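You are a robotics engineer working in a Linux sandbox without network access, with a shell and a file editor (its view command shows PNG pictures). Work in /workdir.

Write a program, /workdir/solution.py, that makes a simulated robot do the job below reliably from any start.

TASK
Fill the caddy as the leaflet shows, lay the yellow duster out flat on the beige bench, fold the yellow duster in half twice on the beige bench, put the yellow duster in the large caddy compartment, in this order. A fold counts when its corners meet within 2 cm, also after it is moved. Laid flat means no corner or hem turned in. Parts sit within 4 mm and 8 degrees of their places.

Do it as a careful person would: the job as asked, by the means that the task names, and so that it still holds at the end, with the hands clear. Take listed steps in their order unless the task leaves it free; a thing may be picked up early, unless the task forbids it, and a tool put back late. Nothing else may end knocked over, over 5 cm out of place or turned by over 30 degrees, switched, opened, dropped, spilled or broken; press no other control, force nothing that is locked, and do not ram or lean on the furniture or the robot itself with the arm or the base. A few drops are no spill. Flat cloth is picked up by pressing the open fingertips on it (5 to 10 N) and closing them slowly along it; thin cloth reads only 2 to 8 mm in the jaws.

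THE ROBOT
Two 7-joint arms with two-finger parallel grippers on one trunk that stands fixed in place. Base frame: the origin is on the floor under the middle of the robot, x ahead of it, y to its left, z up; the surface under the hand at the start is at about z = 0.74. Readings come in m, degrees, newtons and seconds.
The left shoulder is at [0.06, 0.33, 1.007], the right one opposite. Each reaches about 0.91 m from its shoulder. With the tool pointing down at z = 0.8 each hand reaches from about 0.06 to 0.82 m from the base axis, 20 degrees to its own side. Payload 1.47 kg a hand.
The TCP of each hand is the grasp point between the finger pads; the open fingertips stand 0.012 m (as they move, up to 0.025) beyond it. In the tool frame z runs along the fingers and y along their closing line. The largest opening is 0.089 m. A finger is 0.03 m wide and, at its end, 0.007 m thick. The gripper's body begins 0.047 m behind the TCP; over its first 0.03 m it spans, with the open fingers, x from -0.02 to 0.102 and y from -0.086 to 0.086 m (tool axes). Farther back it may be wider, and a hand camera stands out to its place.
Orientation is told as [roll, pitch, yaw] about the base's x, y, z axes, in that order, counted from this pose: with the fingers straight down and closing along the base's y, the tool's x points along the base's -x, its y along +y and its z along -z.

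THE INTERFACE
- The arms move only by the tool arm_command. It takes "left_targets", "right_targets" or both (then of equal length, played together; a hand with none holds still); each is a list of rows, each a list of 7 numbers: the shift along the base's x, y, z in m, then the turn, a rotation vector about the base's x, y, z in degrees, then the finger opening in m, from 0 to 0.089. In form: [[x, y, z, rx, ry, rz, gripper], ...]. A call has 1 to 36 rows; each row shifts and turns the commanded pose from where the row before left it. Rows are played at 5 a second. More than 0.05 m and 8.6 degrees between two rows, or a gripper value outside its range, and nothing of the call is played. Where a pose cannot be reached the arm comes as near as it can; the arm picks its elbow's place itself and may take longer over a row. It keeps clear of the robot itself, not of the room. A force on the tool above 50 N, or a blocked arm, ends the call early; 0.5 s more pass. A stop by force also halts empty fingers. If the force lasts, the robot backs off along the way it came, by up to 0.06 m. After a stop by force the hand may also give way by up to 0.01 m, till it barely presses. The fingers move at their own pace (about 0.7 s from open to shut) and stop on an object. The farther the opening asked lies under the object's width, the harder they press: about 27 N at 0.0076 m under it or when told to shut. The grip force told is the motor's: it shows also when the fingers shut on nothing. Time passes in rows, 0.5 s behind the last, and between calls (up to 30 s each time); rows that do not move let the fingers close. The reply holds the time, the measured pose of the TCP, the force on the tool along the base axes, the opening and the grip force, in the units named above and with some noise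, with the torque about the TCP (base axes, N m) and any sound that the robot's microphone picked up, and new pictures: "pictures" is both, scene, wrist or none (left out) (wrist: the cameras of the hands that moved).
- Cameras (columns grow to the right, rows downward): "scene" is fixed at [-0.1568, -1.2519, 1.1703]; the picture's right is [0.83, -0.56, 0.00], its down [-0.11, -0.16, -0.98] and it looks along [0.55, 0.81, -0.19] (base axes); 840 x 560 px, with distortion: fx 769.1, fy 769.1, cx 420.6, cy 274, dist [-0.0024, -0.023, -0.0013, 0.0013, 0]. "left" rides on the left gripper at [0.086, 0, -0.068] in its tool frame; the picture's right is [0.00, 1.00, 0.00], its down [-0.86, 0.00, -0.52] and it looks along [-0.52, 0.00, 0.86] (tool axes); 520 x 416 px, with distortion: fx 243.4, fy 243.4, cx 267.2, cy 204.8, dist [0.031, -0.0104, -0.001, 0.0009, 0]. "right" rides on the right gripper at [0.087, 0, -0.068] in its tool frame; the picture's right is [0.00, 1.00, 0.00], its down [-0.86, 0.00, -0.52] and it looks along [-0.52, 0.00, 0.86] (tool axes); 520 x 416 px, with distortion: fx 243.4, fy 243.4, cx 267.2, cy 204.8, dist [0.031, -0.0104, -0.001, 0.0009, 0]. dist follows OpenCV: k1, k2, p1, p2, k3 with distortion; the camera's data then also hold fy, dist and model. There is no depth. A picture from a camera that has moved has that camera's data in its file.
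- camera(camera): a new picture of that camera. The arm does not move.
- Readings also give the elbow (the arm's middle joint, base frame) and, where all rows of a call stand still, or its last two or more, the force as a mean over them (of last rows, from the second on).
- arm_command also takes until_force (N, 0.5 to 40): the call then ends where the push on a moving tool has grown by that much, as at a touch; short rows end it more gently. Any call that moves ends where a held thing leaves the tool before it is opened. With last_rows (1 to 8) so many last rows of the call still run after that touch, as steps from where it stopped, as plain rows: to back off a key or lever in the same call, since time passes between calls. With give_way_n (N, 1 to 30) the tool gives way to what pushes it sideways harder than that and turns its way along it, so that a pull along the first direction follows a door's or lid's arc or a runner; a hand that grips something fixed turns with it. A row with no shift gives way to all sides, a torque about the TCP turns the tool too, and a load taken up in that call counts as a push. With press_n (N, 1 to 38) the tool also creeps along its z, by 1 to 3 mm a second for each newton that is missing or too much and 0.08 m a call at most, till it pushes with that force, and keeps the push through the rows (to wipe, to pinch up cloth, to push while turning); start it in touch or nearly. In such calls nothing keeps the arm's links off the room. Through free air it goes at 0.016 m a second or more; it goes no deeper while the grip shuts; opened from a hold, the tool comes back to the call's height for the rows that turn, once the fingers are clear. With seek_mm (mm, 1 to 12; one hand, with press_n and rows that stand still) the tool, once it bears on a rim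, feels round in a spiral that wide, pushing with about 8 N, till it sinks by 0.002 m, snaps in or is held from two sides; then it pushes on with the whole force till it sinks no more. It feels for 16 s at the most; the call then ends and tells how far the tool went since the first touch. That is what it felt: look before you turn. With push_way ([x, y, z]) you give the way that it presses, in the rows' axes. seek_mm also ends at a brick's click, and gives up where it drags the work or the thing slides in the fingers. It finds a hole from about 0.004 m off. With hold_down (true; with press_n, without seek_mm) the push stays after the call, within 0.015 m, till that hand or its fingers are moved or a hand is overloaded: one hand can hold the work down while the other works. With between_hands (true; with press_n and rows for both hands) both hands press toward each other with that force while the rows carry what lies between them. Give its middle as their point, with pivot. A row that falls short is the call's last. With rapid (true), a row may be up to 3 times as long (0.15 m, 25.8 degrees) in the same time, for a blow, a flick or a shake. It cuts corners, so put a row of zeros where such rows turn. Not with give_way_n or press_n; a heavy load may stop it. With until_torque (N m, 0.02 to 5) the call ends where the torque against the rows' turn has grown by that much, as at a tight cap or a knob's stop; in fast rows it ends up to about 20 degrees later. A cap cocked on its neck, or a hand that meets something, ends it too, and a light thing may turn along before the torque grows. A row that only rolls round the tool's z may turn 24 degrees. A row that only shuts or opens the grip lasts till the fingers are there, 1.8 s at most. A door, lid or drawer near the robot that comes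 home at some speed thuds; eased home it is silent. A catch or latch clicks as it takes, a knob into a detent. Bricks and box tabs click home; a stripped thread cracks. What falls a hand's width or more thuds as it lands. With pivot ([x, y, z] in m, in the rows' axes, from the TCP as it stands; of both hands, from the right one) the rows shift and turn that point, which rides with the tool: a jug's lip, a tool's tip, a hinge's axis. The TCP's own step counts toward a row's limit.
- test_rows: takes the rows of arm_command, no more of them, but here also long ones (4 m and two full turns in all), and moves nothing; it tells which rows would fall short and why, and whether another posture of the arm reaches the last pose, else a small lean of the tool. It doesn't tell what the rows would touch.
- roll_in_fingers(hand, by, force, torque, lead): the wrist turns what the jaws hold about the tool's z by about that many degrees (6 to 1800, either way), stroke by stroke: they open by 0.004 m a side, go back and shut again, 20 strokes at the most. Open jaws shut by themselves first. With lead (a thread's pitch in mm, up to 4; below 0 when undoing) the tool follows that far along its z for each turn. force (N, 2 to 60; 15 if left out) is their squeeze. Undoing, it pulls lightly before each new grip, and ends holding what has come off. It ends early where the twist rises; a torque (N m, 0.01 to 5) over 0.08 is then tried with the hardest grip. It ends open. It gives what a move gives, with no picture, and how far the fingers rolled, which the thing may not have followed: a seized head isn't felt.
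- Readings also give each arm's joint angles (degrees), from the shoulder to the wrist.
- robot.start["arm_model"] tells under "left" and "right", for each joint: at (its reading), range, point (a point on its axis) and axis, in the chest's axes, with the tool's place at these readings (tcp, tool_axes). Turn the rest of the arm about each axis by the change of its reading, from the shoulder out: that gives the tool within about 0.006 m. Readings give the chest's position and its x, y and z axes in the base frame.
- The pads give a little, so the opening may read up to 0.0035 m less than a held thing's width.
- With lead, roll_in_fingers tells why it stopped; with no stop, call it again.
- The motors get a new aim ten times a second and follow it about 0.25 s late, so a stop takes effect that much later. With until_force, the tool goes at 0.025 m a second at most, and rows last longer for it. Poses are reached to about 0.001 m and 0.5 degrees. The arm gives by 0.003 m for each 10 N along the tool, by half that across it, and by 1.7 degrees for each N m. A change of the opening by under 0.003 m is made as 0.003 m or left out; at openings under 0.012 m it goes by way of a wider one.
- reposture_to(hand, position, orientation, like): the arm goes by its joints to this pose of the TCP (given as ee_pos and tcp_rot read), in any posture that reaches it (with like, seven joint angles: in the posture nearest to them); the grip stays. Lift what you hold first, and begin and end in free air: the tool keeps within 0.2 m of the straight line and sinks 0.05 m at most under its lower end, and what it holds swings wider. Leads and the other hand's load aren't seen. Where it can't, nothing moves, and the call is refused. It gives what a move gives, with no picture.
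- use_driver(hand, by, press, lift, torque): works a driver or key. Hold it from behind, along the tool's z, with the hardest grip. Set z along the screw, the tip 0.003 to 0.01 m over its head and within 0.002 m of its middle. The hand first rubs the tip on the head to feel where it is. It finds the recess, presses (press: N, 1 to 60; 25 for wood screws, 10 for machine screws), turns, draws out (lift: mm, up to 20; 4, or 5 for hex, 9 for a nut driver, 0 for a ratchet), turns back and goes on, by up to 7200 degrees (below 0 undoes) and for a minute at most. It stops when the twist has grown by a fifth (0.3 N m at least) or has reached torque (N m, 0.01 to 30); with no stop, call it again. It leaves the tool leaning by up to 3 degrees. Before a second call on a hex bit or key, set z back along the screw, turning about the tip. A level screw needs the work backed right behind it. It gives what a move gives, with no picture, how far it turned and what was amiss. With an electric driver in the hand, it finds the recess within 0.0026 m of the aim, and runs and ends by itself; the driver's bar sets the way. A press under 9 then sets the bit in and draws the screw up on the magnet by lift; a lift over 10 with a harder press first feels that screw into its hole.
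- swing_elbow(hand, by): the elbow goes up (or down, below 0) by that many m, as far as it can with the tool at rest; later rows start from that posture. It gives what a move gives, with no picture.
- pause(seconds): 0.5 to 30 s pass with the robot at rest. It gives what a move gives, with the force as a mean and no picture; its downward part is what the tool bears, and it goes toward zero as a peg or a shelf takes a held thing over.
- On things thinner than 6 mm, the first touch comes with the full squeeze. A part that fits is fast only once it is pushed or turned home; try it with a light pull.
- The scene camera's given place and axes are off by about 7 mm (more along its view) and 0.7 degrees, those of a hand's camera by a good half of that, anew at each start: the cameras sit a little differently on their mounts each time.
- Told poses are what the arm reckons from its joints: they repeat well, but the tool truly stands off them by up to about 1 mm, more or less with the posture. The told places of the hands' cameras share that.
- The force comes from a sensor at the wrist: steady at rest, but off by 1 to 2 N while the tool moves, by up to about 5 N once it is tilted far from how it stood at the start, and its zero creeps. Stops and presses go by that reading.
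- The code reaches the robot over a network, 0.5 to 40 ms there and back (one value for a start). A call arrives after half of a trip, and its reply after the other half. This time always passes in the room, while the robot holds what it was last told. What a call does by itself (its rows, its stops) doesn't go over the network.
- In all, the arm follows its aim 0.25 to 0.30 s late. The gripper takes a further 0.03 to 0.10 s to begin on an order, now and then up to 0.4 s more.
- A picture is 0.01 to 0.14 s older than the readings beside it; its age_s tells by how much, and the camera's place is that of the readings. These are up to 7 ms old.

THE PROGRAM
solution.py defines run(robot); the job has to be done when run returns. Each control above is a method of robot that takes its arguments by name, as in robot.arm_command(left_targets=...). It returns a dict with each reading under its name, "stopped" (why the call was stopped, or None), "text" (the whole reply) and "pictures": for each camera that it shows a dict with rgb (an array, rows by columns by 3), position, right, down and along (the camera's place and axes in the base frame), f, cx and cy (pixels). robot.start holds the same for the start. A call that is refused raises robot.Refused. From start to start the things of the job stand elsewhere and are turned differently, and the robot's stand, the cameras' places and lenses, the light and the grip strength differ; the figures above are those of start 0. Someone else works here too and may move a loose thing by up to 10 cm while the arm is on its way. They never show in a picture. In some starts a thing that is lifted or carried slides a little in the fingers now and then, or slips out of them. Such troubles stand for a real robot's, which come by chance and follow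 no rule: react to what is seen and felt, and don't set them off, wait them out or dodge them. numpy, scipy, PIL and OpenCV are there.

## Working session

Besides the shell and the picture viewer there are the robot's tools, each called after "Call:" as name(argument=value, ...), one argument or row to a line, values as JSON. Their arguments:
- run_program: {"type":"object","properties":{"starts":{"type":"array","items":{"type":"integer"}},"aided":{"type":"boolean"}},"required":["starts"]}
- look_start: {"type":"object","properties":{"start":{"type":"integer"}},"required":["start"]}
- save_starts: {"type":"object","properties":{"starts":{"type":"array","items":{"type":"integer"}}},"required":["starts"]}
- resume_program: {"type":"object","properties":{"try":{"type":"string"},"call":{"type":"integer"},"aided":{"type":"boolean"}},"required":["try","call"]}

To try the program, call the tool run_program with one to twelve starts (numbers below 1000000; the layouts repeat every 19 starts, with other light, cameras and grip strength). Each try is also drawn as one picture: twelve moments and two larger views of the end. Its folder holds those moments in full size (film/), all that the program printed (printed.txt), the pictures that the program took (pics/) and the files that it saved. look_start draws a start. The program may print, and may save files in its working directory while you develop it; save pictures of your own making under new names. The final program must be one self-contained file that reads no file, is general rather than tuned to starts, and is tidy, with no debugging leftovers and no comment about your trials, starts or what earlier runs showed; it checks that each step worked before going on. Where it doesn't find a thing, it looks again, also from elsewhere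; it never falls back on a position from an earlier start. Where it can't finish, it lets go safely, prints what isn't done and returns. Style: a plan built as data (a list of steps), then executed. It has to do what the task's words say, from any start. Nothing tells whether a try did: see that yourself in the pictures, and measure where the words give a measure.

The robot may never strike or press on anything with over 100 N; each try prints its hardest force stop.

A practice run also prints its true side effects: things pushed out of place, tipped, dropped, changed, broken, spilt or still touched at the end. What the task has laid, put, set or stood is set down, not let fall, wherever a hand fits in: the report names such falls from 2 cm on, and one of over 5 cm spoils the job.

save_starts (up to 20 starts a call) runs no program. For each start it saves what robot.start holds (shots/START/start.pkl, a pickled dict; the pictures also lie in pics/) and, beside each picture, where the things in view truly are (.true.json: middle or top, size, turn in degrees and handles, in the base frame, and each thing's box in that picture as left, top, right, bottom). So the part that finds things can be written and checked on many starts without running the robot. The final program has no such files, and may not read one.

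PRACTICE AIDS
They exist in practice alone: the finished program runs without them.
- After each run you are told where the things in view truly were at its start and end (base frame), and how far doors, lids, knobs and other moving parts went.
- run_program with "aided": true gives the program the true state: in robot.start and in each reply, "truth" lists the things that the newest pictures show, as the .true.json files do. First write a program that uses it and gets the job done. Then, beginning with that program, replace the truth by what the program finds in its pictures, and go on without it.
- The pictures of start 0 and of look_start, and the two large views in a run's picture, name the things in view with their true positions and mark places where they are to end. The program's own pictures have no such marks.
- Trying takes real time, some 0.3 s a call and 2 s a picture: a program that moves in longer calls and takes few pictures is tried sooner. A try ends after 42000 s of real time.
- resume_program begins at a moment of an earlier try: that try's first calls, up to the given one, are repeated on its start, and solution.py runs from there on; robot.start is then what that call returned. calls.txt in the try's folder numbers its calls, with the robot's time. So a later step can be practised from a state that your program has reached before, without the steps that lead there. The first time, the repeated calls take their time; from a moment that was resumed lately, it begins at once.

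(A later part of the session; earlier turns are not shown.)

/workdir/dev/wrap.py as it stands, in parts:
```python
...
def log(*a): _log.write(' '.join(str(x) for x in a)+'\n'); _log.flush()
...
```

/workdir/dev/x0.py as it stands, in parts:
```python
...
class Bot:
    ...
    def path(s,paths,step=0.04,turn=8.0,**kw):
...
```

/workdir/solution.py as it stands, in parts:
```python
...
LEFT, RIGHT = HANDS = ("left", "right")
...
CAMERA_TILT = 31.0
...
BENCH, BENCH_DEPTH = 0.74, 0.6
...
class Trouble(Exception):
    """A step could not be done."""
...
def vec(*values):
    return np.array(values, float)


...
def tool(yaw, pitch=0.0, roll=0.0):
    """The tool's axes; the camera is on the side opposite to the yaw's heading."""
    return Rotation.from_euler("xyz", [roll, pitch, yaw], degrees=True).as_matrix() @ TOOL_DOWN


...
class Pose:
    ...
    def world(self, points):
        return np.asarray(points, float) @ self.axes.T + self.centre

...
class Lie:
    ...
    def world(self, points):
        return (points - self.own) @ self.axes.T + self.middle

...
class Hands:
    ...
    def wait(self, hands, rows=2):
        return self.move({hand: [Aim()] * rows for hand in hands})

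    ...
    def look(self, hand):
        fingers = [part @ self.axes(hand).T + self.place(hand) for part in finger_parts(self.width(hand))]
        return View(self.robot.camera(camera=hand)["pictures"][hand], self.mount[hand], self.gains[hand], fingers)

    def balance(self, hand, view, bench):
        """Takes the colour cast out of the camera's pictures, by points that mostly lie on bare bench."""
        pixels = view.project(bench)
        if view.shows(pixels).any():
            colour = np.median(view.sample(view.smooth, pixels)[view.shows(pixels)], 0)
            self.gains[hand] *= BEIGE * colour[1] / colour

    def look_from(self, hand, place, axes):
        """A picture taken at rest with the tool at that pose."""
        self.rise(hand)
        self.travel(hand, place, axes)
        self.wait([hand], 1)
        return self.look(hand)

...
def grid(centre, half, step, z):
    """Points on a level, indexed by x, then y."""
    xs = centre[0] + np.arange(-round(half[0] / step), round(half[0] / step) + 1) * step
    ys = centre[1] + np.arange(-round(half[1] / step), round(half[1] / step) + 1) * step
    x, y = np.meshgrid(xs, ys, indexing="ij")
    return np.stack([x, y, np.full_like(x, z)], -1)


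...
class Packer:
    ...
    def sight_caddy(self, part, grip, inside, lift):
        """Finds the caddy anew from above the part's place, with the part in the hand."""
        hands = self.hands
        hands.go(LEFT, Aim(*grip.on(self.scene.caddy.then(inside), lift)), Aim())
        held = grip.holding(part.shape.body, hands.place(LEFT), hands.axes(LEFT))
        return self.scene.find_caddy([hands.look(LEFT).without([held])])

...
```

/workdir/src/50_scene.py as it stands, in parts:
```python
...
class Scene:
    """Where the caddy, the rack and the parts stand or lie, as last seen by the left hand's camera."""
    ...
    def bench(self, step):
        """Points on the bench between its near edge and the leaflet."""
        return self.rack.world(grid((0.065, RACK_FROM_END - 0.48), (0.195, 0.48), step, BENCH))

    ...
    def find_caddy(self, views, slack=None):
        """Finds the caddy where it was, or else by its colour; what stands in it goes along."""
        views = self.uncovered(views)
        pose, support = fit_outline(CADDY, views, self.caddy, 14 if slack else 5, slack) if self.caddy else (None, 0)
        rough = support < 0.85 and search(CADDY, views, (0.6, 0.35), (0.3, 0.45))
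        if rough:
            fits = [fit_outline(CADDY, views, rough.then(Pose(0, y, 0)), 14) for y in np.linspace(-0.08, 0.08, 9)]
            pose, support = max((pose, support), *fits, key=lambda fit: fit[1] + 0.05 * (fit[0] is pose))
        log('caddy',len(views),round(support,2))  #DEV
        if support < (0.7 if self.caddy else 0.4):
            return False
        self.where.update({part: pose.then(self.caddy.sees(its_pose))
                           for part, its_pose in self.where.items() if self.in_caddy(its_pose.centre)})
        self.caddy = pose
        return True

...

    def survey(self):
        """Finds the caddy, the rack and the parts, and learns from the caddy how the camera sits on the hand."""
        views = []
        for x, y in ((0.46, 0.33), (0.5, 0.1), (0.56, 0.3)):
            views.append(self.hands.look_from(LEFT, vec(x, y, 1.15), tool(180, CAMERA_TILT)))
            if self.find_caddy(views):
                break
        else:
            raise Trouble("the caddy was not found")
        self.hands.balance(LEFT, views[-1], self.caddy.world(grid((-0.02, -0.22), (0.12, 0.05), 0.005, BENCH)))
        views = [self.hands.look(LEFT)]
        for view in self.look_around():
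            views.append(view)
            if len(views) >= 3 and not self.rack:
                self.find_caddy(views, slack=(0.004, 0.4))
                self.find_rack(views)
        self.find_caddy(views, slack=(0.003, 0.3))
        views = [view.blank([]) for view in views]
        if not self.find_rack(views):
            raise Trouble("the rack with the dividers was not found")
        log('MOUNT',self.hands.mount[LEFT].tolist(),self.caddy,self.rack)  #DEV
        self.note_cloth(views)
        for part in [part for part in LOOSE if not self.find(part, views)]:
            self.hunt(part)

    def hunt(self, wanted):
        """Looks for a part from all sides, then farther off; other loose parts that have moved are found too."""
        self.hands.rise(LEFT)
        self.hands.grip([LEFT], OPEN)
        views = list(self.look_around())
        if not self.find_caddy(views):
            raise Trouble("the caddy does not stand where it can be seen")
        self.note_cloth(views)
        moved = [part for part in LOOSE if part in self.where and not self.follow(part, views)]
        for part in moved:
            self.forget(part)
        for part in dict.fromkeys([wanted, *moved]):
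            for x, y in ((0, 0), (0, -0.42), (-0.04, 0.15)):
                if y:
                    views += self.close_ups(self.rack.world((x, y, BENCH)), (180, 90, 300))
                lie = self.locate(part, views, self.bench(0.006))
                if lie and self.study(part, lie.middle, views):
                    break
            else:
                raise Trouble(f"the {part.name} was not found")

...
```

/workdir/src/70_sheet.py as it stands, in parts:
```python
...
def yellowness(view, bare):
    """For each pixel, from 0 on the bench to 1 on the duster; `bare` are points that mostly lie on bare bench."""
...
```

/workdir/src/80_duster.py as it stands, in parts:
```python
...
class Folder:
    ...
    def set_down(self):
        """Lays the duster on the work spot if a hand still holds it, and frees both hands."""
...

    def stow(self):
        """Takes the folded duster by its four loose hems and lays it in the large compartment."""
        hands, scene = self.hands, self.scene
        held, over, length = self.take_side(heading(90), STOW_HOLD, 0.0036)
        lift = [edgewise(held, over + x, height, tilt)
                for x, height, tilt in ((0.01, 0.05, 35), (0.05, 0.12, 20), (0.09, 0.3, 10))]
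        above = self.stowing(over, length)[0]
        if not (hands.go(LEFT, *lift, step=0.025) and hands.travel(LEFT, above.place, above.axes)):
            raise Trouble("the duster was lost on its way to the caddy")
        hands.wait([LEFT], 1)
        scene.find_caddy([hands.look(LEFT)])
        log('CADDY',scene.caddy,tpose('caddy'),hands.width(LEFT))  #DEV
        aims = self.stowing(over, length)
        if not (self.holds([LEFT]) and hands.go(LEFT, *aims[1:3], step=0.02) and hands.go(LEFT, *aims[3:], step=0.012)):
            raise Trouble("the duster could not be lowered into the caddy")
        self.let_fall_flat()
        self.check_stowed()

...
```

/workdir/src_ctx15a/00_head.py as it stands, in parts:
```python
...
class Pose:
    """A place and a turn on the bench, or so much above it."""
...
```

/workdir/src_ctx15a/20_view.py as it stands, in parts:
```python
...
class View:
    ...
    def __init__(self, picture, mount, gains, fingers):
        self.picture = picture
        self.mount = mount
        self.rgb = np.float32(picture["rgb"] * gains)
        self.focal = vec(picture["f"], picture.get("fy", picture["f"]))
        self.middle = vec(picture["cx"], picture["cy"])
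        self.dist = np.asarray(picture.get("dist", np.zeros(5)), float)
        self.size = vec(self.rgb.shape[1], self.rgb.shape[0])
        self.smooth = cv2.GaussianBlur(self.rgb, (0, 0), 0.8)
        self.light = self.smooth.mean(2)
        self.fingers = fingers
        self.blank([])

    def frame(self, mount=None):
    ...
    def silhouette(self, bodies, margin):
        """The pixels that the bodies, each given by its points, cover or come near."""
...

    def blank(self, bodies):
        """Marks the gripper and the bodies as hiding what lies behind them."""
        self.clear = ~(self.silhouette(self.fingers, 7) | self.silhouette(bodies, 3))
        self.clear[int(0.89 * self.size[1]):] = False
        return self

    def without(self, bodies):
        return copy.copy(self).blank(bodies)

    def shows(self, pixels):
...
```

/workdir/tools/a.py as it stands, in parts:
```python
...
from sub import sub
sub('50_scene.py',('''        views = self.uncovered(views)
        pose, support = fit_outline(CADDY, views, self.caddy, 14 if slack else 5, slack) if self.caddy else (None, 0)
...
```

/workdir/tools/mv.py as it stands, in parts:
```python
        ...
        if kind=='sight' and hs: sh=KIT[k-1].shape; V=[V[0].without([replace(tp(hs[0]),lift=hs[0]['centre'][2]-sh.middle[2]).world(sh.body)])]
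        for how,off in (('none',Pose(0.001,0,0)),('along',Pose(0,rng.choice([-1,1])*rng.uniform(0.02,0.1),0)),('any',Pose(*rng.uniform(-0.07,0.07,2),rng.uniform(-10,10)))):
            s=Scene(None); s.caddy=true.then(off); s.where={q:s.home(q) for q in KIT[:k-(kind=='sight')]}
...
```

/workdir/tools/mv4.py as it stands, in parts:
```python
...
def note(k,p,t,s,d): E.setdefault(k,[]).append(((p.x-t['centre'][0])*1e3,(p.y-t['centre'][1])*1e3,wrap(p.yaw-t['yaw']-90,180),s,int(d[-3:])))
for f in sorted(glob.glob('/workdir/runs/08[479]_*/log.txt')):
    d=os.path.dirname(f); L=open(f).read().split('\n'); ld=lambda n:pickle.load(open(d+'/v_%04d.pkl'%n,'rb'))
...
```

View /workdir/viz/m.png

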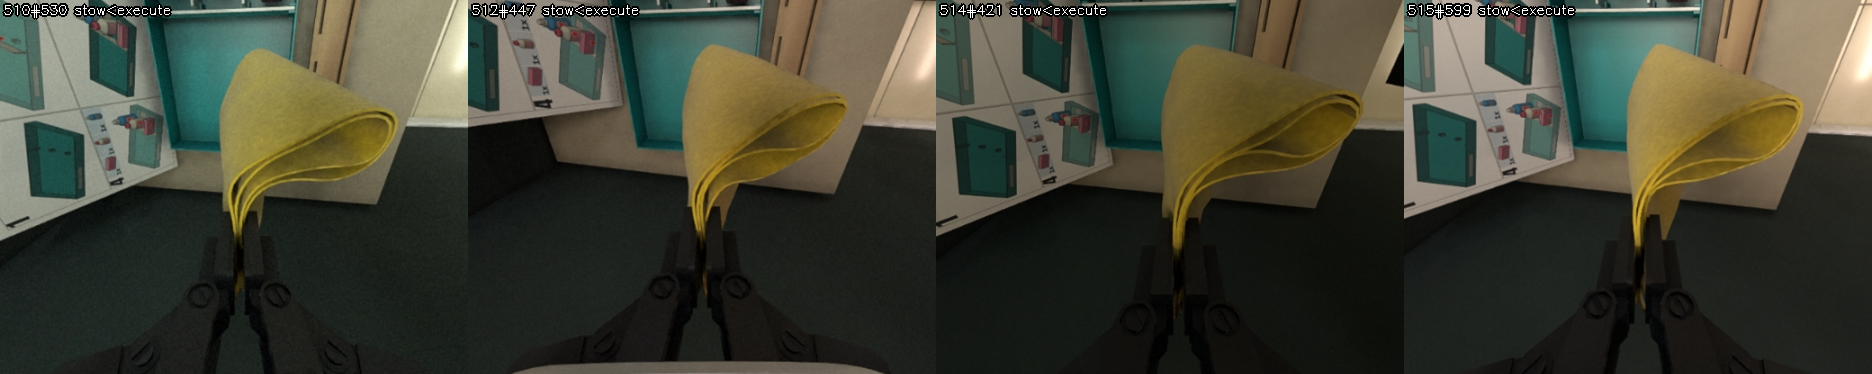

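```bash
cd /workdir/tools; python - <<'E'
s=open('mv.py').read()
s=s.replace("        for how,off in","        if kind=='stow':\n            s=Scene(None); s.rack=Pose(*(np.array(eval(re.findall(r'\\(.*?\\)',next(l for l in L if l.startswith('MOUNT')))[1]))[:3]*(1e-3,1e-3,1))); V[0].clear&=ndimage.maximum_filter(yellowness(V[0],s.bench(0.015)),7)<0.35\n        for how,off in").replace("089_*","08[479]_*")
open('mv.py','w').write(s)
E
time python mv.py stow | tail
```

```text
400 474 7 stow miss 1; 401 478 7 stow miss 1; 401 691 8 stow miss 1; 402 460 7 stow miss 1; 403 518 7 stow miss 1; 404 571 7 stow miss 1; 405 569 7 stow miss 1; 406 426 7 stow miss 1; 407 437 7 stow miss 1; 408 768 7 stow miss 1; 409 528 7 stow miss 1; 342 391 7 stow miss 1; 418 439 7 stow miss 1; 429 672 7 stow miss 1; 430 447 7 stow miss 1; 431 456 7 stow miss 1; 432 591 7 stow miss 1; 433 658 7 stow miss 1; 434 596 7 stow miss 1; 435 428 7 stow miss 1; 436 490 7 stow miss 1; 508 761 7 stow miss 1; 510 530 7 stow miss 1; 511 664 7 stow miss 1; 512 447 7 stow miss 1; 513 440 7 stow miss 1; 514 421 7 stow miss 1; 515 599 7 stow miss 1; 516 455 7 stow miss 1; 517 629 7 stow miss 1; 517 887 8 stow miss 1; 518 517 7 stow miss 1; 519 494 7 stow miss 1; 520 568 7 stow miss 1; 
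('stow', 'none') {'miss': (34, 0.58, 0.6, 0.64)}
('stow', 'along') {'miss': (34, 0.27, 0.6, 0.63)}
('stow', 'any') {'miss': (34, 0.08, 0.6, 0.63)}
real	0m54.003s
user	0m53.407s
sys	0m0.147s
```

```bash
cd /workdir; grep -n 'without(\|blank(' src/*.py | cut -c1-170; python - <<'E'
import sys; sys.path.insert(0,'tools'); from sub import sub
sub('20_view.py',('''        self.blank([])
''','''        self.blank()
'''),('''    def blank(self, bodies):
        """Marks the gripper and the bodies as hiding what lies behind them."""
        self.clear = ~(self.silhouette(self.fingers, 7) | self.silhouette(bodies, 3))
''','''    def blank(self):
        """Marks the gripper as hiding what lies behind it."""
        self.clear = ~self.silhouette(self.fingers, 7)
'''),('''    def without(self, bodies):
        return copy.copy(self).blank(bodies)
''','''    def without(self, bodies=(), pixels=False):
        """The same picture with the bodies and the marked pixels blanked out as well."""
        view = copy.copy(self)
        view.clear = self.clear & ~(self.silhouette(bodies, 3) | pixels)
        return view
'''))
sub('50_scene.py',('view.blank([])','view.blank()'))
E
cd tools; sed -i 's/V\[0\].clear&=ndimage.maximum_filter(yellowness(V\[0\],s.bench(0.015)),7)<0.35/V=[V[0].without(pixels=ndimage.maximum_filter(yellowness(V[0],s.bench(0.015)),7)>0.35)]/' mv.py; (OMP_NUM_THREADS=1 python mv.py sight > /tmp/a.txt 2>&1 &) ; OMP_NUM_THREADS=1 python mv.py stow | tail; sleep 330; cat /tmp/a.txt
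```

```text
src/20_view.py:18:        self.blank([])
src/20_view.py:50:    def blank(self, bodies):
src/20_view.py:56:    def without(self, bodies):
src/20_view.py:57:        return copy.copy(self).blank(bodies)
src/50_scene.py:69:        return [view.without([pose.world(part.shape.body) for part, pose in {**self.where, **self.fallen}.items()
src/50_scene.py:113:            views = [view.without([self.where[PAD].world(SPONGE.body)]) for view in views]
src/50_scene.py:125:        views = [view.without([self.rack.world(LEAFLET), *self.bodies(part)]) for view in views]
src/50_scene.py:180:        views = [view.blank([]) for view in views]
src/60_caddy.py:197:        return self.scene.find_caddy([hands.look(LEFT).without([held])])

('stow', 'none') {'ok': (34, 0.93, 1.0, 1.0)}
('stow', 'along') {'miss': (2, 0.53, 0.56, 0.6), 'WRONG': (1, 0.71, 0.71, 0.71), 'ok': (31, 0.93, 1.0, 1.0)}
('stow', 'any') {'miss': (2, 0.15, 0.23, 0.31), 'ok': (32, 0.93, 1.0, 1.0)}

('sight', 'none') {'ok': (206, 0.9, 1.0, 1.0)}
('sight', 'along') {'miss': (4, 0.32, 0.51, 0.63), 'ok': (181, 0.92, 1.0, 1.0), 'off': (12, 0.88, 0.9, 0.91), 'WRONG': (9, 0.74, 0.95, 1.0)}
('sight', 'any') {'miss': (3, 0.11, 0.21, 0.59), 'ok': (186, 0.93, 1.0, 1.0), 'off': (12, 0.88, 0.9, 0.91), 'WRONG': (5, 0.85, 0.88, 0.95)}
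```

```bash
cd /workdir; python - <<'E'
import sys; sys.path.insert(0,'tools'); from sub import sub
sub('50_scene.py',('rough = support < 0.85 and','rough = support < 0.9 and'),
('''    def survey(self):
        """Finds the caddy, the rack and the parts, and learns from the caddy how the camera sits on the hand."""
        views = []
        for x, y in ((0.46, 0.33), (0.5, 0.1), (0.56, 0.3)):
            views.append(self.hands.look_from(LEFT, vec(x, y, 1.15), tool(180, CAMERA_TILT)))
            if self.find_caddy(views):
                break
        else:
            raise Trouble("the caddy was not found")
        self.hands.balance(LEFT, views[-1], self.caddy.world(grid((-0.02, -0.22), (0.12, 0.05), 0.005, BENCH)))
''','''    def look_for_caddy(self):
        """Looks down from places high over the bench until the caddy is found; gives the last picture."""
        views = []
        for x, y in ((0.46, 0.33), (0.5, 0.1), (0.56, 0.3)):
            views.append(self.hands.look_from(LEFT, vec(x, y, 1.15), tool(180, CAMERA_TILT)))
            if self.find_caddy(views):
                return views[-1]
        raise Trouble("the caddy was not found")

    def survey(self):
        """Finds the caddy, the rack and the parts, and learns from the caddy how the camera sits on the hand."""
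        overview = self.look_for_caddy()
        self.hands.balance(LEFT, overview, self.caddy.world(grid((-0.02, -0.22), (0.12, 0.05), 0.005, BENCH)))
'''),
('''            raise Trouble("the caddy does not stand where it can be seen")
''','''            views.append(self.look_for_caddy())
'''))
sub('80_duster.py',('''        scene.find_caddy([hands.look(LEFT)])
''','''        self.sight_caddy()
'''),
('''        hands.wait([LEFT], 1)
        self.sight_caddy()
        log('CADDY',scene.caddy,''','''        self.sight_caddy()
        log('CADDY',self.scene.caddy,'''),
('''    def stow(self):
        """Takes the folded duster by its four loose hems and lays it in the large compartment."""
        hands, scene = self.hands, self.scene
''','''    def sight_caddy(self):
        """Finds the caddy anew, past the duster that hangs from the hand."""
        self.hands.wait([LEFT], 1)
        view = self.hands.look(LEFT)
        hidden = ndimage.maximum_filter(yellowness(view, self.scene.bench(0.015)), 7) > 0.35
        if not self.scene.find_caddy([view.without(pixels=hidden)]):
            self.set_down()
            self.scene.look_for_caddy()
            raise Trouble("the caddy is not where it was")

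    def stow(self):
        """Takes the folded duster by its four loose hems and lays it in the large compartment."""
        hands = self.hands
'''))
E
sed -n 74,92p src/50_scene.py; grep -n 'def stow(' -A22 src/80_duster.py | cut -c1-130; tools/b.sh; python tools/names.py; python -c "import ast;ast.parse(open('solution.py').read())"
```

```text
    def find_caddy(self, views, slack=None):
        """Finds the caddy where it was, or else by its colour; what stands in it goes along."""
        views = self.uncovered(views)
        pose, support = fit_outline(CADDY, views, self.caddy, 14 if slack else 5, slack) if self.caddy else (None, 0)
        rough = support < 0.9 and search(CADDY, views, (0.6, 0.35), (0.3, 0.45))
        if rough:
            fits = [fit_outline(CADDY, views, rough.then(Pose(0, y, 0)), 14) for y in np.linspace(-0.08, 0.08, 9)]
            pose, support = max((pose, support), *fits, key=lambda fit: fit[1] + 0.05 * (fit[0] is pose))
        log('caddy',len(views),round(support,2))  #DEV
        if support < (0.7 if self.caddy else 0.4):
            return False
        self.where.update({part: pose.then(self.caddy.sees(its_pose))
                           for part, its_pose in self.where.items() if self.in_caddy(its_pose.centre)})
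        self.caddy = pose
        return True

    def find_rack(self, views):
        self.rack = search_rack(views, (self.caddy.x - 0.16, self.caddy.y), (0.2, 0.3))
        if self.rack:
449:    def stow(self):
450-        """Takes the folded duster by its four loose hems and lays it in the large compartment."""
451-        hands = self.hands
452-        held, over, length = self.take_side(heading(90), STOW_HOLD, 0.0036)
453-        lift = [edgewise(held, over + x, height, tilt)
454-                for x, height, tilt in ((0.01, 0.05, 35), (0.05, 0.12, 20), (0.09, 0.3, 10))]
455-        above = self.stowing(over, length)[0]
456-        if not (hands.go(LEFT, *lift, step=0.025) and hands.travel(LEFT, above.place, above.axes)):
457-            raise Trouble("the duster was lost on its way to the caddy")
458-        self.sight_caddy()
459-        log('CADDY',self.scene.caddy,tpose('caddy'),hands.width(LEFT))  #DEV
460-        aims = self.stowing(over, length)
461-        if not (self.holds([LEFT]) and hands.go(LEFT, *aims[1:3], step=0.02) and hands.go(LEFT, *aims[3:], step=0.012)):
462-            raise Trouble("the duster could not be lowered into the caddy")
463-        self.let_fall_flat()
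464-        self.check_stowed()
465-
466-    def check_stowed(self):
467-        """Raises unless the duster lies on the large compartment's floor, with its corners still together."""
468-        hands, scene = self.hands, self.scene
469-        self.centre = at(scene.caddy.then(COMPARTMENT).centre, BENCH)
470-        views = [hands.look_from(LEFT, *self.viewpoint(self.centre, yaw, 8)) for yaw in (180, 90, 250)]
471-        scene.find_caddy(views)
unused []
lines 2479 long []
```

Call:
run_program(
  starts=[540,541,542,543,544,545,546,547,548,549,550,551],
  aided=true,
)

```text
start 540: the program ran to its end; ended at 778 s after 465 calls; force stops 0; side effects: none; picture: runs/091_start540/film.png
truly, at the start (base frame, m): caddy middle [0.72, 0.41, 0.765], turned -90.0 degrees; long divider middle [0.544, 0.41, 0.765], turned -90.0 degrees; short divider middle [0.579, 0.476, 0.765], turned -90.0 degrees; short divider middle [0.579, 0.344, 0.765], turned -90.0 degrees; glass spray bottle middle [0.494, 0.251, 0.816], turned 73.0 degrees; cream cleaner bottle middle [0.464, 0.323, 0.811], turned 174.0 degrees; pink sponge middle [0.468, 0.408, 0.77], turned -100.0 degrees; yellow duster middle [0.698, 0.001, 0.756], its own corners [[0.752, 0.066, 0.741], [0.795, -0.027, 0.741], [0.556, -0.037, 0.741], [0.717, 0.089, 0.741]], 32% lying open; beige bench top [0.73, -0.28, 0.74], turned -90.0 degrees; large caddy compartment top [0.72, 0.464, 0.743], turned -90.0 degrees
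truly, at the end (base frame, m): caddy middle [0.719, 0.41, 0.765], turned -90.0 degrees; long divider middle [0.719, 0.364, 0.766], turned -180.0 degrees; short divider middle [0.685, 0.308, 0.766], turned 90.0 degrees; short divider middle [0.753, 0.308, 0.766], turned 90.0 degrees; glass spray bottle middle [0.787, 0.309, 0.82], turned -87.0 degrees; cream cleaner bottle middle [0.719, 0.31, 0.815], turned -90.0 degrees; pink sponge middle [0.652, 0.309, 0.774], turned -90.0 degrees; yellow duster middle [0.713, 0.467, 0.748], its own corners [[0.639, 0.536, 0.749], [0.644, 0.539, 0.749], [0.642, 0.536, 0.751], [0.638, 0.537, 0.745]], 28% lying open; beige bench top [0.73, -0.28, 0.74], turned -90.0 degrees; large caddy compartment top [0.719, 0.464, 0.743], turned -90.0 degrees
The job is done.

start 541: the program ran to its end; ended at 425 s after 308 calls; force stops 0; side effects: none; picture: runs/091_start541/film.png
truly, at the start (base frame, m): caddy middle [0.562, 0.346, 0.765], turned -89.0 degrees; long divider middle [0.394, 0.36, 0.765], turned -90.0 degrees; short divider middle [0.429, 0.426, 0.765], turned -90.0 degrees; short divider middle [0.429, 0.294, 0.765], turned -90.0 degrees; glass spray bottle middle [0.318, 0.144, 0.816], turned 154.0 degrees; cream cleaner bottle middle [0.401, 0.561, 0.811], turned 145.0 degrees; pink sponge middle [0.344, 0.295, 0.77], turned -81.0 degrees; yellow duster middle [0.504, -0.068, 0.756], its own corners [[0.578, -0.021, 0.741], [0.619, -0.115, 0.741], [0.399, -0.081, 0.741], [0.487, 0.032, 0.741]], 36% lying open; beige bench top [0.58, -0.33, 0.74], turned -90.0 degrees; large caddy compartment top [0.561, 0.4, 0.743], turned -89.0 degrees; leaflet middle [0.784, 0.344, 0.873], turned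 -91.0 degrees
truly, at the end (base frame, m): caddy middle [0.562, 0.345, 0.765], turned -90.0 degrees; long divider middle [0.562, 0.299, 0.766], turned -180.0 degrees; short divider middle [0.528, 0.243, 0.766], turned 90.0 degrees; short divider middle [0.596, 0.244, 0.766], turned -90.0 degrees; glass spray bottle middle [0.63, 0.245, 0.82], turned -91.0 degrees; cream cleaner bottle middle [0.564, 0.243, 0.815], turned -88.0 degrees; pink sponge middle [0.495, 0.245, 0.774], turned -89.0 degrees; yellow duster middle [0.627, -0.088, 0.745], its own corners [[0.629, 0.128, 0.75], [0.459, -0.121, 0.744], [0.709, -0.282, 0.745], [0.552, -0.097, 0.743]], 63% lying open; beige bench top [0.58, -0.33, 0.74], turned -90.0 degrees; large caddy compartment top [0.561, 0.399, 0.743], turned -90.0 degrees
CRASH ValueError('zero-size array to reduction operation maximum which has no identity')

start 542: the program ran to its end; ended at 702 s after 440 calls; force stops 0; side effects: none; picture: runs/091_start542/film.png
truly, at the start (base frame, m): caddy middle [0.712, 0.426, 0.765], turned -92.0 degrees; long divider middle [0.544, 0.41, 0.765], turned -90.0 degrees; short divider middle [0.579, 0.476, 0.765], turned -90.0 degrees; short divider middle [0.579, 0.344, 0.765], turned -90.0 degrees; glass spray bottle middle [0.473, 0.32, 0.816], turned 35.0 degrees; cream cleaner bottle middle [0.522, 0.608, 0.811], turned 111.0 degrees; pink sponge middle [0.476, 0.415, 0.77], turned -88.0 degrees; yellow duster middle [0.682, -0.03, 0.755], its own corners [[0.761, 0.038, 0.741], [0.803, -0.065, 0.741], [0.58, -0.041, 0.741], [0.642, 0.094, 0.741]], 40% lying open; beige bench top [0.73, -0.28, 0.74], turned -90.0 degrees; large caddy compartment top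 [0.714, 0.48, 0.743], turned -92.0 degrees
truly, at the end (base frame, m): caddy middle [0.713, 0.427, 0.765], turned -92.0 degrees; long divider middle [0.711, 0.381, 0.766], turned 178.0 degrees; short divider middle [0.674, 0.328, 0.766], turned -92.0 degrees; short divider middle [0.742, 0.325, 0.766], turned -93.0 degrees; glass spray bottle middle [0.776, 0.324, 0.82], turned -94.0 degrees; cream cleaner bottle middle [0.709, 0.327, 0.815], turned -92.0 degrees; pink sponge middle [0.641, 0.329, 0.774], turned -93.0 degrees; yellow duster middle [0.71, 0.485, 0.748], its own corners [[0.631, 0.553, 0.745], [0.638, 0.546, 0.755], [0.636, 0.555, 0.748], [0.636, 0.545, 0.747]], 27% lying open; beige bench top [0.73, -0.28, 0.74], turned -90.0 degrees; large caddy compartment top [0.715, 0.481, 0.743], turned -92.0 degrees
The job is done.

start 543: the program ran to its end; ended at 759 s after 472 calls; force stops 0; side effects: none; picture: runs/091_start543/film.png
truly, at the start (base frame, m): caddy middle [0.62, 0.41, 0.765], turned -90.0 degrees; long divider middle [0.444, 0.41, 0.765], turned -90.0 degrees; short divider middle [0.479, 0.476, 0.765], turned -90.0 degrees; short divider middle [0.479, 0.344, 0.765], turned -90.0 degrees; glass spray bottle middle [0.387, 0.31, 0.816], turned -43.0 degrees; cream cleaner bottle middle [0.448, 0.591, 0.811], turned 69.0 degrees; pink sponge middle [0.396, 0.421, 0.77], turned -100.0 degrees; yellow duster middle [0.525, -0.057, 0.757], its own corners [[0.58, 0.013, 0.742], [0.641, -0.051, 0.743], [0.409, -0.121, 0.741], [0.492, 0.028, 0.752]], 37% lying open; beige bench top [0.63, -0.28, 0.74], turned -90.0 degrees; large caddy compartment top [0.62, 0.464, 0.743], turned -90.0 degrees; leaflet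 middle [0.834, 0.41, 0.873], turned -90.0 degrees
truly, at the end (base frame, m): caddy middle [0.62, 0.409, 0.765], turned -90.0 degrees; long divider middle [0.621, 0.362, 0.766], turned -180.0 degrees; short divider middle [0.586, 0.307, 0.766], turned -90.0 degrees; short divider middle [0.654, 0.308, 0.766], turned 90.0 degrees; glass spray bottle middle [0.688, 0.308, 0.82], turned -92.0 degrees; cream cleaner bottle middle [0.619, 0.308, 0.815], turned -90.0 degrees; pink sponge middle [0.553, 0.309, 0.774], turned -90.0 degrees; yellow duster middle [0.614, 0.471, 0.747], its own corners [[0.537, 0.536, 0.751], [0.539, 0.526, 0.756], [0.533, 0.533, 0.745], [0.536, 0.531, 0.747]], 27% lying open; beige bench top [0.63, -0.28, 0.74], turned -90.0 degrees; large caddy compartment top [0.62, 0.463, 0.743], turned -90.0 degrees
The job is done.

start 544: the program ran to its end; ended at 644 s after 427 calls; force stops 0; side effects: none; picture: runs/091_start544/film.png
truly, at the start (base frame, m): caddy middle [0.67, 0.36, 0.765], turned -90.0 degrees; long divider middle [0.494, 0.36, 0.765], turned -90.0 degrees; short divider middle [0.529, 0.426, 0.765], turned -90.0 degrees; short divider middle [0.529, 0.294, 0.765], turned -90.0 degrees; glass spray bottle middle [0.592, 0.572, 0.816], turned -27.0 degrees; cream cleaner bottle middle [0.42, 0.539, 0.811], turned -168.0 degrees; pink sponge middle [0.424, 0.184, 0.77], turned -71.0 degrees; yellow duster middle [0.63, -0.079, 0.755], its own corners [[0.724, -0.023, 0.741], [0.755, -0.11, 0.741], [0.509, -0.161, 0.741], [0.584, 0.029, 0.741]], 39% lying open; beige bench top [0.68, -0.33, 0.74], turned -90.0 degrees; large caddy compartment top [0.67, 0.414, 0.743], turned -90.0 degrees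; leaflet middle [0.884, 0.36, 0.873], turned -90.0 degrees
truly, at the end (base frame, m): caddy middle [0.67, 0.359, 0.765], turned -90.0 degrees; long divider middle [0.67, 0.313, 0.766], turned -180.0 degrees; short divider middle [0.636, 0.258, 0.766], turned 90.0 degrees; short divider middle [0.704, 0.258, 0.766], turned -90.0 degrees; glass spray bottle middle [0.738, 0.258, 0.82], turned -92.0 degrees; cream cleaner bottle middle [0.67, 0.259, 0.815], turned -93.0 degrees; pink sponge middle [0.602, 0.259, 0.774], turned -90.0 degrees; yellow duster middle [0.673, 0.415, 0.748], its own corners [[0.602, 0.49, 0.746], [0.606, 0.489, 0.749], [0.604, 0.484, 0.75], [0.601, 0.485, 0.745]], 27% lying open; beige bench top [0.68, -0.33, 0.74], turned -90.0 degrees; large caddy compartment top [0.67, 0.413, 0.743], turned -90.0 degrees
The job is done.

start 545: the program ran to its end; ended at 649 s after 434 calls; force stops 0; side effects: none; picture: runs/091_start545/film.png
truly, at the start (base frame, m): caddy middle [0.57, 0.46, 0.765], turned -90.0 degrees; long divider middle [0.394, 0.46, 0.765], turned -90.0 degrees; short divider middle [0.429, 0.526, 0.765], turned -90.0 degrees; short divider middle [0.429, 0.394, 0.765], turned -90.0 degrees; glass spray bottle middle [0.332, 0.344, 0.816], turned 164.0 degrees; cream cleaner bottle middle [0.338, 0.617, 0.811], turned -140.0 degrees; pink sponge middle [0.333, 0.425, 0.77], turned 161.0 degrees; yellow duster middle [0.463, 0.045, 0.755], its own corners [[0.538, 0.106, 0.746], [0.581, 0.005, 0.741], [0.338, 0.015, 0.741], [0.434, 0.155, 0.741]], 39% lying open; beige bench top [0.58, -0.23, 0.74], turned -90.0 degrees; large caddy compartment top [0.57, 0.514, 0.743], turned -90.0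 degrees; leaflet middle [0.79, 0.447, 0.873], turned -90.0 degrees
truly, at the end (base frame, m): caddy middle [0.57, 0.461, 0.765], turned -90.0 degrees; long divider middle [0.57, 0.416, 0.766], turned -180.0 degrees; short divider middle [0.536, 0.361, 0.766], turned -90.0 degrees; short divider middle [0.604, 0.361, 0.766], turned -90.0 degrees; glass spray bottle middle [0.638, 0.361, 0.82], turned -90.0 degrees; cream cleaner bottle middle [0.57, 0.362, 0.815], turned -91.0 degrees; pink sponge middle [0.503, 0.361, 0.774], turned -90.0 degrees; yellow duster middle [0.574, 0.518, 0.748], its own corners [[0.502, 0.59, 0.747], [0.507, 0.59, 0.748], [0.504, 0.588, 0.75], [0.503, 0.582, 0.745]], 27% lying open; beige bench top [0.58, -0.23, 0.74], turned -90.0 degrees; large caddy compartment top [0.57, 0.515, 0.743], turned -90.0 degrees
The job is done.

start 546: the program ran to its end; ended at 809 s after 509 calls; force stops 0; side effects: none; picture: runs/091_start546/film.png
truly, at the start (base frame, m): caddy middle [0.52, 0.46, 0.765], turned -90.0 degrees; long divider middle [0.344, 0.46, 0.765], turned -90.0 degrees; short divider middle [0.379, 0.526, 0.765], turned -90.0 degrees; short divider middle [0.379, 0.394, 0.765], turned -90.0 degrees; glass spray bottle middle [0.273, 0.223, 0.816], turned -165.0 degrees; cream cleaner bottle middle [0.338, 0.665, 0.811], turned -159.0 degrees; pink sponge middle [0.282, 0.423, 0.77], turned 104.0 degrees; yellow duster middle [0.482, 0.012, 0.755], its own corners [[0.55, 0.06, 0.743], [0.588, -0.022, 0.741], [0.362, -0.095, 0.744], [0.442, 0.159, 0.741]], 44% lying open; beige bench top [0.53, -0.23, 0.74], turned -90.0 degrees; large caddy compartment top [0.52, 0.514, 0.743], turned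 -90.0 degrees; leaflet middle [0.734, 0.46, 0.873], turned -90.0 degrees
truly, at the end (base frame, m): caddy middle [0.52, 0.461, 0.765], turned -90.0 degrees; long divider middle [0.521, 0.414, 0.766], turned -180.0 degrees; short divider middle [0.487, 0.359, 0.766], turned -90.0 degrees; short divider middle [0.555, 0.359, 0.766], turned -90.0 degrees; glass spray bottle middle [0.589, 0.361, 0.82], turned -88.0 degrees; cream cleaner bottle middle [0.522, 0.36, 0.815], turned -94.0 degrees; pink sponge middle [0.453, 0.36, 0.774], turned -90.0 degrees; yellow duster middle [0.518, 0.521, 0.748], its own corners [[0.445, 0.587, 0.749], [0.446, 0.59, 0.748], [0.445, 0.589, 0.746], [0.442, 0.586, 0.745]], 27% lying open; beige bench top [0.53, -0.23, 0.74], turned -90.0 degrees; large caddy compartment top [0.52, 0.515, 0.743], turned -90.0 degrees; leaflet middle [0.734, 0.46, 0.873], turned -90.0 degrees
The job is done.

start 547: the program ran to its end; ended at 187 s after 96 calls; force stops 0; side effects: none; picture: runs/091_start547/film.png
truly, at the start (base frame, m): caddy middle [0.62, 0.41, 0.765], turned -90.0 degrees; long divider middle [0.444, 0.41, 0.765], turned -90.0 degrees; short divider middle [0.479, 0.476, 0.765], turned -90.0 degrees; short divider middle [0.479, 0.344, 0.765], turned -90.0 degrees; glass spray bottle middle [0.393, 0.277, 0.816], turned 11.0 degrees; cream cleaner bottle middle [0.452, 0.6, 0.811], turned 1.0 degrees; pink sponge middle [0.375, 0.454, 0.77], turned 114.0 degrees; yellow duster middle [0.498, -0.036, 0.755], its own corners [[0.552, 0.03, 0.745], [0.612, -0.047, 0.741], [0.406, -0.166, 0.741], [0.433, 0.079, 0.741]], 38% lying open; beige bench top [0.63, -0.28, 0.74], turned -90.0 degrees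; large caddy compartment top [0.62, 0.464, 0.743], turned -90.0 degrees
truly, at the end (base frame, m): caddy middle [0.62, 0.41, 0.765], turned -90.0 degrees; long divider middle [0.444, 0.411, 0.765], turned -90.0 degrees; short divider middle [0.479, 0.476, 0.765], turned -90.0 degrees; short divider middle [0.479, 0.344, 0.765], turned -90.0 degrees; glass spray bottle middle [0.393, 0.277, 0.816], turned 11.0 degrees; cream cleaner bottle middle [0.452, 0.6, 0.811], turned 1.0 degrees; pink sponge middle [0.375, 0.454, 0.77], turned 114.0 degrees; yellow duster middle [0.498, -0.036, 0.755], its own corners [[0.552, 0.03, 0.745], [0.612, -0.047, 0.741], [0.406, -0.166, 0.741], [0.433, 0.079, 0.741]], 38% lying open; beige bench top [0.63, -0.28, 0.74], turned -90.0 degrees; large caddy compartment top [0.621, 0.464, 0.743], turned -90.0 degrees
Looking again: the long divider is not in the hand.
Could not put the long divider in its place: the long divider lies where it cannot be taken.
Not done: put the long divider in its place; put the far short divider in its place; put the near short divider in its place; put the sponge in its place; put the cream cleaner in its place; put the glass spray in its place; check the filled caddy; lay the duster out flat; fold the duster in half; fold the duster in half again; put the duster in the large compartment; check the caddy once more.

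start 548: the program ran to its end; ended at 210 s after 138 calls; force stops 0; side effects: none; picture: runs/091_start548/film.png
truly, at the start (base frame, m): caddy middle [0.52, 0.51, 0.765], turned -90.0 degrees; long divider middle [0.344, 0.51, 0.765], turned -90.0 degrees; short divider middle [0.379, 0.576, 0.765], turned -90.0 degrees; short divider middle [0.379, 0.444, 0.765], turned -90.0 degrees; glass spray bottle middle [0.271, 0.252, 0.816], turned 86.0 degrees; cream cleaner bottle middle [0.278, 0.668, 0.811], turned -139.0 degrees; pink sponge middle [0.374, 0.703, 0.77], turned 97.0 degrees; yellow duster middle [0.469, 0.072, 0.756], its own corners [[0.544, 0.152, 0.741], [0.591, 0.053, 0.741], [0.354, 0.055, 0.743], [0.439, 0.182, 0.741]], 38% lying open; beige bench top [0.53, -0.18, 0.74], turned -90.0 degrees; large caddy compartment top [0.52, 0.564, 0.743], turned -90.0 degrees
truly, at the end (base frame, m): caddy middle [0.519, 0.512, 0.765], turned -90.0 degrees; long divider middle [0.519, 0.466, 0.766], turned -180.0 degrees; short divider middle [0.38, 0.576, 0.765], turned -90.0 degrees; short divider middle [0.552, 0.411, 0.766], turned -90.0 degrees; glass spray bottle middle [0.271, 0.252, 0.816], turned 86.0 degrees; cream cleaner bottle middle [0.278, 0.668, 0.811], turned -139.0 degrees; pink sponge middle [0.374, 0.703, 0.77], turned 97.0 degrees; yellow duster middle [0.469, 0.072, 0.756], its own corners [[0.544, 0.152, 0.741], [0.591, 0.053, 0.741], [0.354, 0.055, 0.743], [0.439, 0.182, 0.741]], 38% lying open; large caddy compartment top [0.519, 0.566, 0.743], turned -90.0 degrees; folded blue t-shirt middle [0.38, -0.86, 0.771], turned -89.0 degrees; folded blue t-shirt middle [0.39, -0.855, 0.75], turned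 -91.0 degrees; leaflet middle [0.734, 0.51, 0.873], turned -90.0 degrees
Looking again: the near short divider is not in the hand.
Could not put the near short divider in its place: the near short divider lies where it cannot be taken.
Not done: put the near short divider in its place; put the sponge in its place; put the cream cleaner in its place; put the glass spray in its place; check the filled caddy; lay the duster out flat; fold the duster in half; fold the duster in half again; put the duster in the large compartment; check the caddy once more.

start 549: the program ran to its end; ended at 2852 s after 1521 calls; force stops 0; side effects: none; picture: runs/091_start549/film.png
truly, at the start (base frame, m): caddy middle [0.513, 0.381, 0.765], turned -91.0 degrees; long divider middle [0.344, 0.36, 0.765], turned -90.0 degrees; short divider middle [0.379, 0.426, 0.765], turned -90.0 degrees; short divider middle [0.379, 0.294, 0.765], turned -90.0 degrees; glass spray bottle middle [0.29, 0.2, 0.816], turned 93.0 degrees; cream cleaner bottle middle [0.282, 0.455, 0.811], turned 11.0 degrees; pink sponge middle [0.294, 0.306, 0.77], turned -90.0 degrees; yellow duster middle [0.421, -0.046, 0.754], its own corners [[0.487, 0.004, 0.741], [0.531, -0.067, 0.748], [0.316, -0.07, 0.741], [0.348, 0.083, 0.741]], 41% lying open; beige bench top [0.53, -0.33, 0.74], turned -90.0 degrees; large caddy compartment top [0.514, 0.435, 0.743], turned -91.0 degrees; leaflet middle [0.736, 0.365, 0.873], turned -90.0 degrees
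truly, at the end (base frame, m): caddy middle [0.512, 0.379, 0.765], turned -91.0 degrees; long divider middle [0.511, 0.333, 0.766], turned 179.0 degrees; short divider middle [0.476, 0.278, 0.766], turned 89.0 degrees; short divider middle [0.545, 0.278, 0.766], turned -91.0 degrees; glass spray bottle middle [0.578, 0.277, 0.82], turned -90.0 degrees; cream cleaner bottle middle [0.511, 0.278, 0.815], turned -90.0 degrees; pink sponge middle [0.443, 0.279, 0.774], turned -91.0 degrees; yellow duster middle [0.512, 0.438, 0.751], its own corners [[0.437, 0.505, 0.747], [0.44, 0.495, 0.76], [0.431, 0.5, 0.745], [0.435, 0.5, 0.747]], 26% lying open; beige bench top [0.53, -0.33, 0.74], turned -90.0 degrees; large caddy compartment top [0.513, 0.433, 0.743], turned -91.0 degrees; leaflet middle [0.736, 0.365, 0.873], turned -90.0 degrees
Looking again: the long divider is not in the hand.
Could not put the duster in the large compartment: the duster's side could not be gripped.
Could not put the duster in the large compartment: the duster's side could not be gripped.
Could not fold the duster in half again: the duster's corners do not meet.
Could not fold the duster in half again: the duster's corners do not meet.
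The job is done.

start 550: the program ran to its end; ended at 654 s after 425 calls; force stops 0; side effects: none; picture: runs/091_start550/film.png
truly, at the start (base frame, m): caddy middle [0.66, 0.4, 0.765], turned -88.0 degrees; long divider middle [0.494, 0.36, 0.765], turned -90.0 degrees; short divider middle [0.529, 0.426, 0.765], turned -90.0 degrees; short divider middle [0.529, 0.294, 0.765], turned -90.0 degrees; glass spray bottle middle [0.42, 0.34, 0.816], turned -147.0 degrees; cream cleaner bottle middle [0.502, 0.582, 0.811], turned 12.0 degrees; pink sponge middle [0.426, 0.461, 0.77], turned 109.0 degrees; yellow duster middle [0.647, -0.095, 0.753], its own corners [[0.719, -0.029, 0.741], [0.767, -0.117, 0.741], [0.55, -0.074, 0.741], [0.622, 0.025, 0.743]], 37% lying open; beige bench top [0.68, -0.33, 0.74], turned -90.0 degrees; large caddy compartment top [0.658, 0.453, 0.743], turned -88.0 degrees
truly, at the end (base frame, m): caddy middle [0.661, 0.4, 0.765], turned -88.0 degrees; long divider middle [0.663, 0.354, 0.766], turned -178.0 degrees; short divider middle [0.63, 0.297, 0.766], turned 92.0 degrees; short divider middle [0.699, 0.3, 0.766], turned -88.0 degrees; glass spray bottle middle [0.733, 0.302, 0.82], turned -89.0 degrees; cream cleaner bottle middle [0.664, 0.3, 0.815], turned -87.0 degrees; pink sponge middle [0.597, 0.297, 0.774], turned -88.0 degrees; yellow duster middle [0.659, 0.457, 0.748], its own corners [[0.584, 0.527, 0.747], [0.588, 0.526, 0.748], [0.585, 0.524, 0.749], [0.585, 0.52, 0.745]], 27% lying open; beige bench top [0.68, -0.33, 0.74], turned -90.0 degrees; large caddy compartment top [0.659, 0.454, 0.743], turned -88.0 degrees
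The job is done.

start 551: the program ran to its end; ended at 725 s after 442 calls; force stops 0; side effects: none; picture: runs/091_start551/film.png
truly, at the start (base frame, m): caddy middle [0.663, 0.256, 0.765], turned -90.0 degrees; long divider middle [0.494, 0.26, 0.765], turned -90.0 degrees; short divider middle [0.529, 0.326, 0.765], turned -90.0 degrees; short divider middle [0.529, 0.194, 0.765], turned -90.0 degrees; glass spray bottle middle [0.418, 0.305, 0.816], turned 104.0 degrees; cream cleaner bottle middle [0.545, 0.462, 0.811], turned -123.0 degrees; pink sponge middle [0.414, 0.115, 0.77], turned 27.0 degrees; yellow duster middle [0.604, -0.171, 0.756], its own corners [[0.657, -0.09, 0.742], [0.719, -0.166, 0.741], [0.494, -0.203, 0.741], [0.604, -0.07, 0.745]], 33% lying open; beige bench top [0.68, -0.43, 0.74], turned -90.0 degrees; large caddy compartment top [0.663, 0.31, 0.743], turned -90.0 degrees
truly, at the end (base frame, m): caddy middle [0.663, 0.254, 0.765], turned -90.0 degrees; long divider middle [0.663, 0.207, 0.766], turned 0.0 degrees; short divider middle [0.629, 0.153, 0.766], turned -90.0 degrees; short divider middle [0.697, 0.153, 0.766], turned -90.0 degrees; glass spray bottle middle [0.73, 0.154, 0.82], turned -92.0 degrees; cream cleaner bottle middle [0.664, 0.154, 0.815], turned -92.0 degrees; pink sponge middle [0.595, 0.155, 0.774], turned -90.0 degrees; yellow duster middle [0.659, 0.311, 0.748], its own corners [[0.582, 0.379, 0.745], [0.587, 0.375, 0.754], [0.585, 0.38, 0.748], [0.582, 0.379, 0.747]], 27% lying open; beige bench top [0.68, -0.43, 0.74], turned -90.0 degrees; large caddy compartment top [0.663, 0.308, 0.743], turned -90.0 degrees
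The job is done.
```

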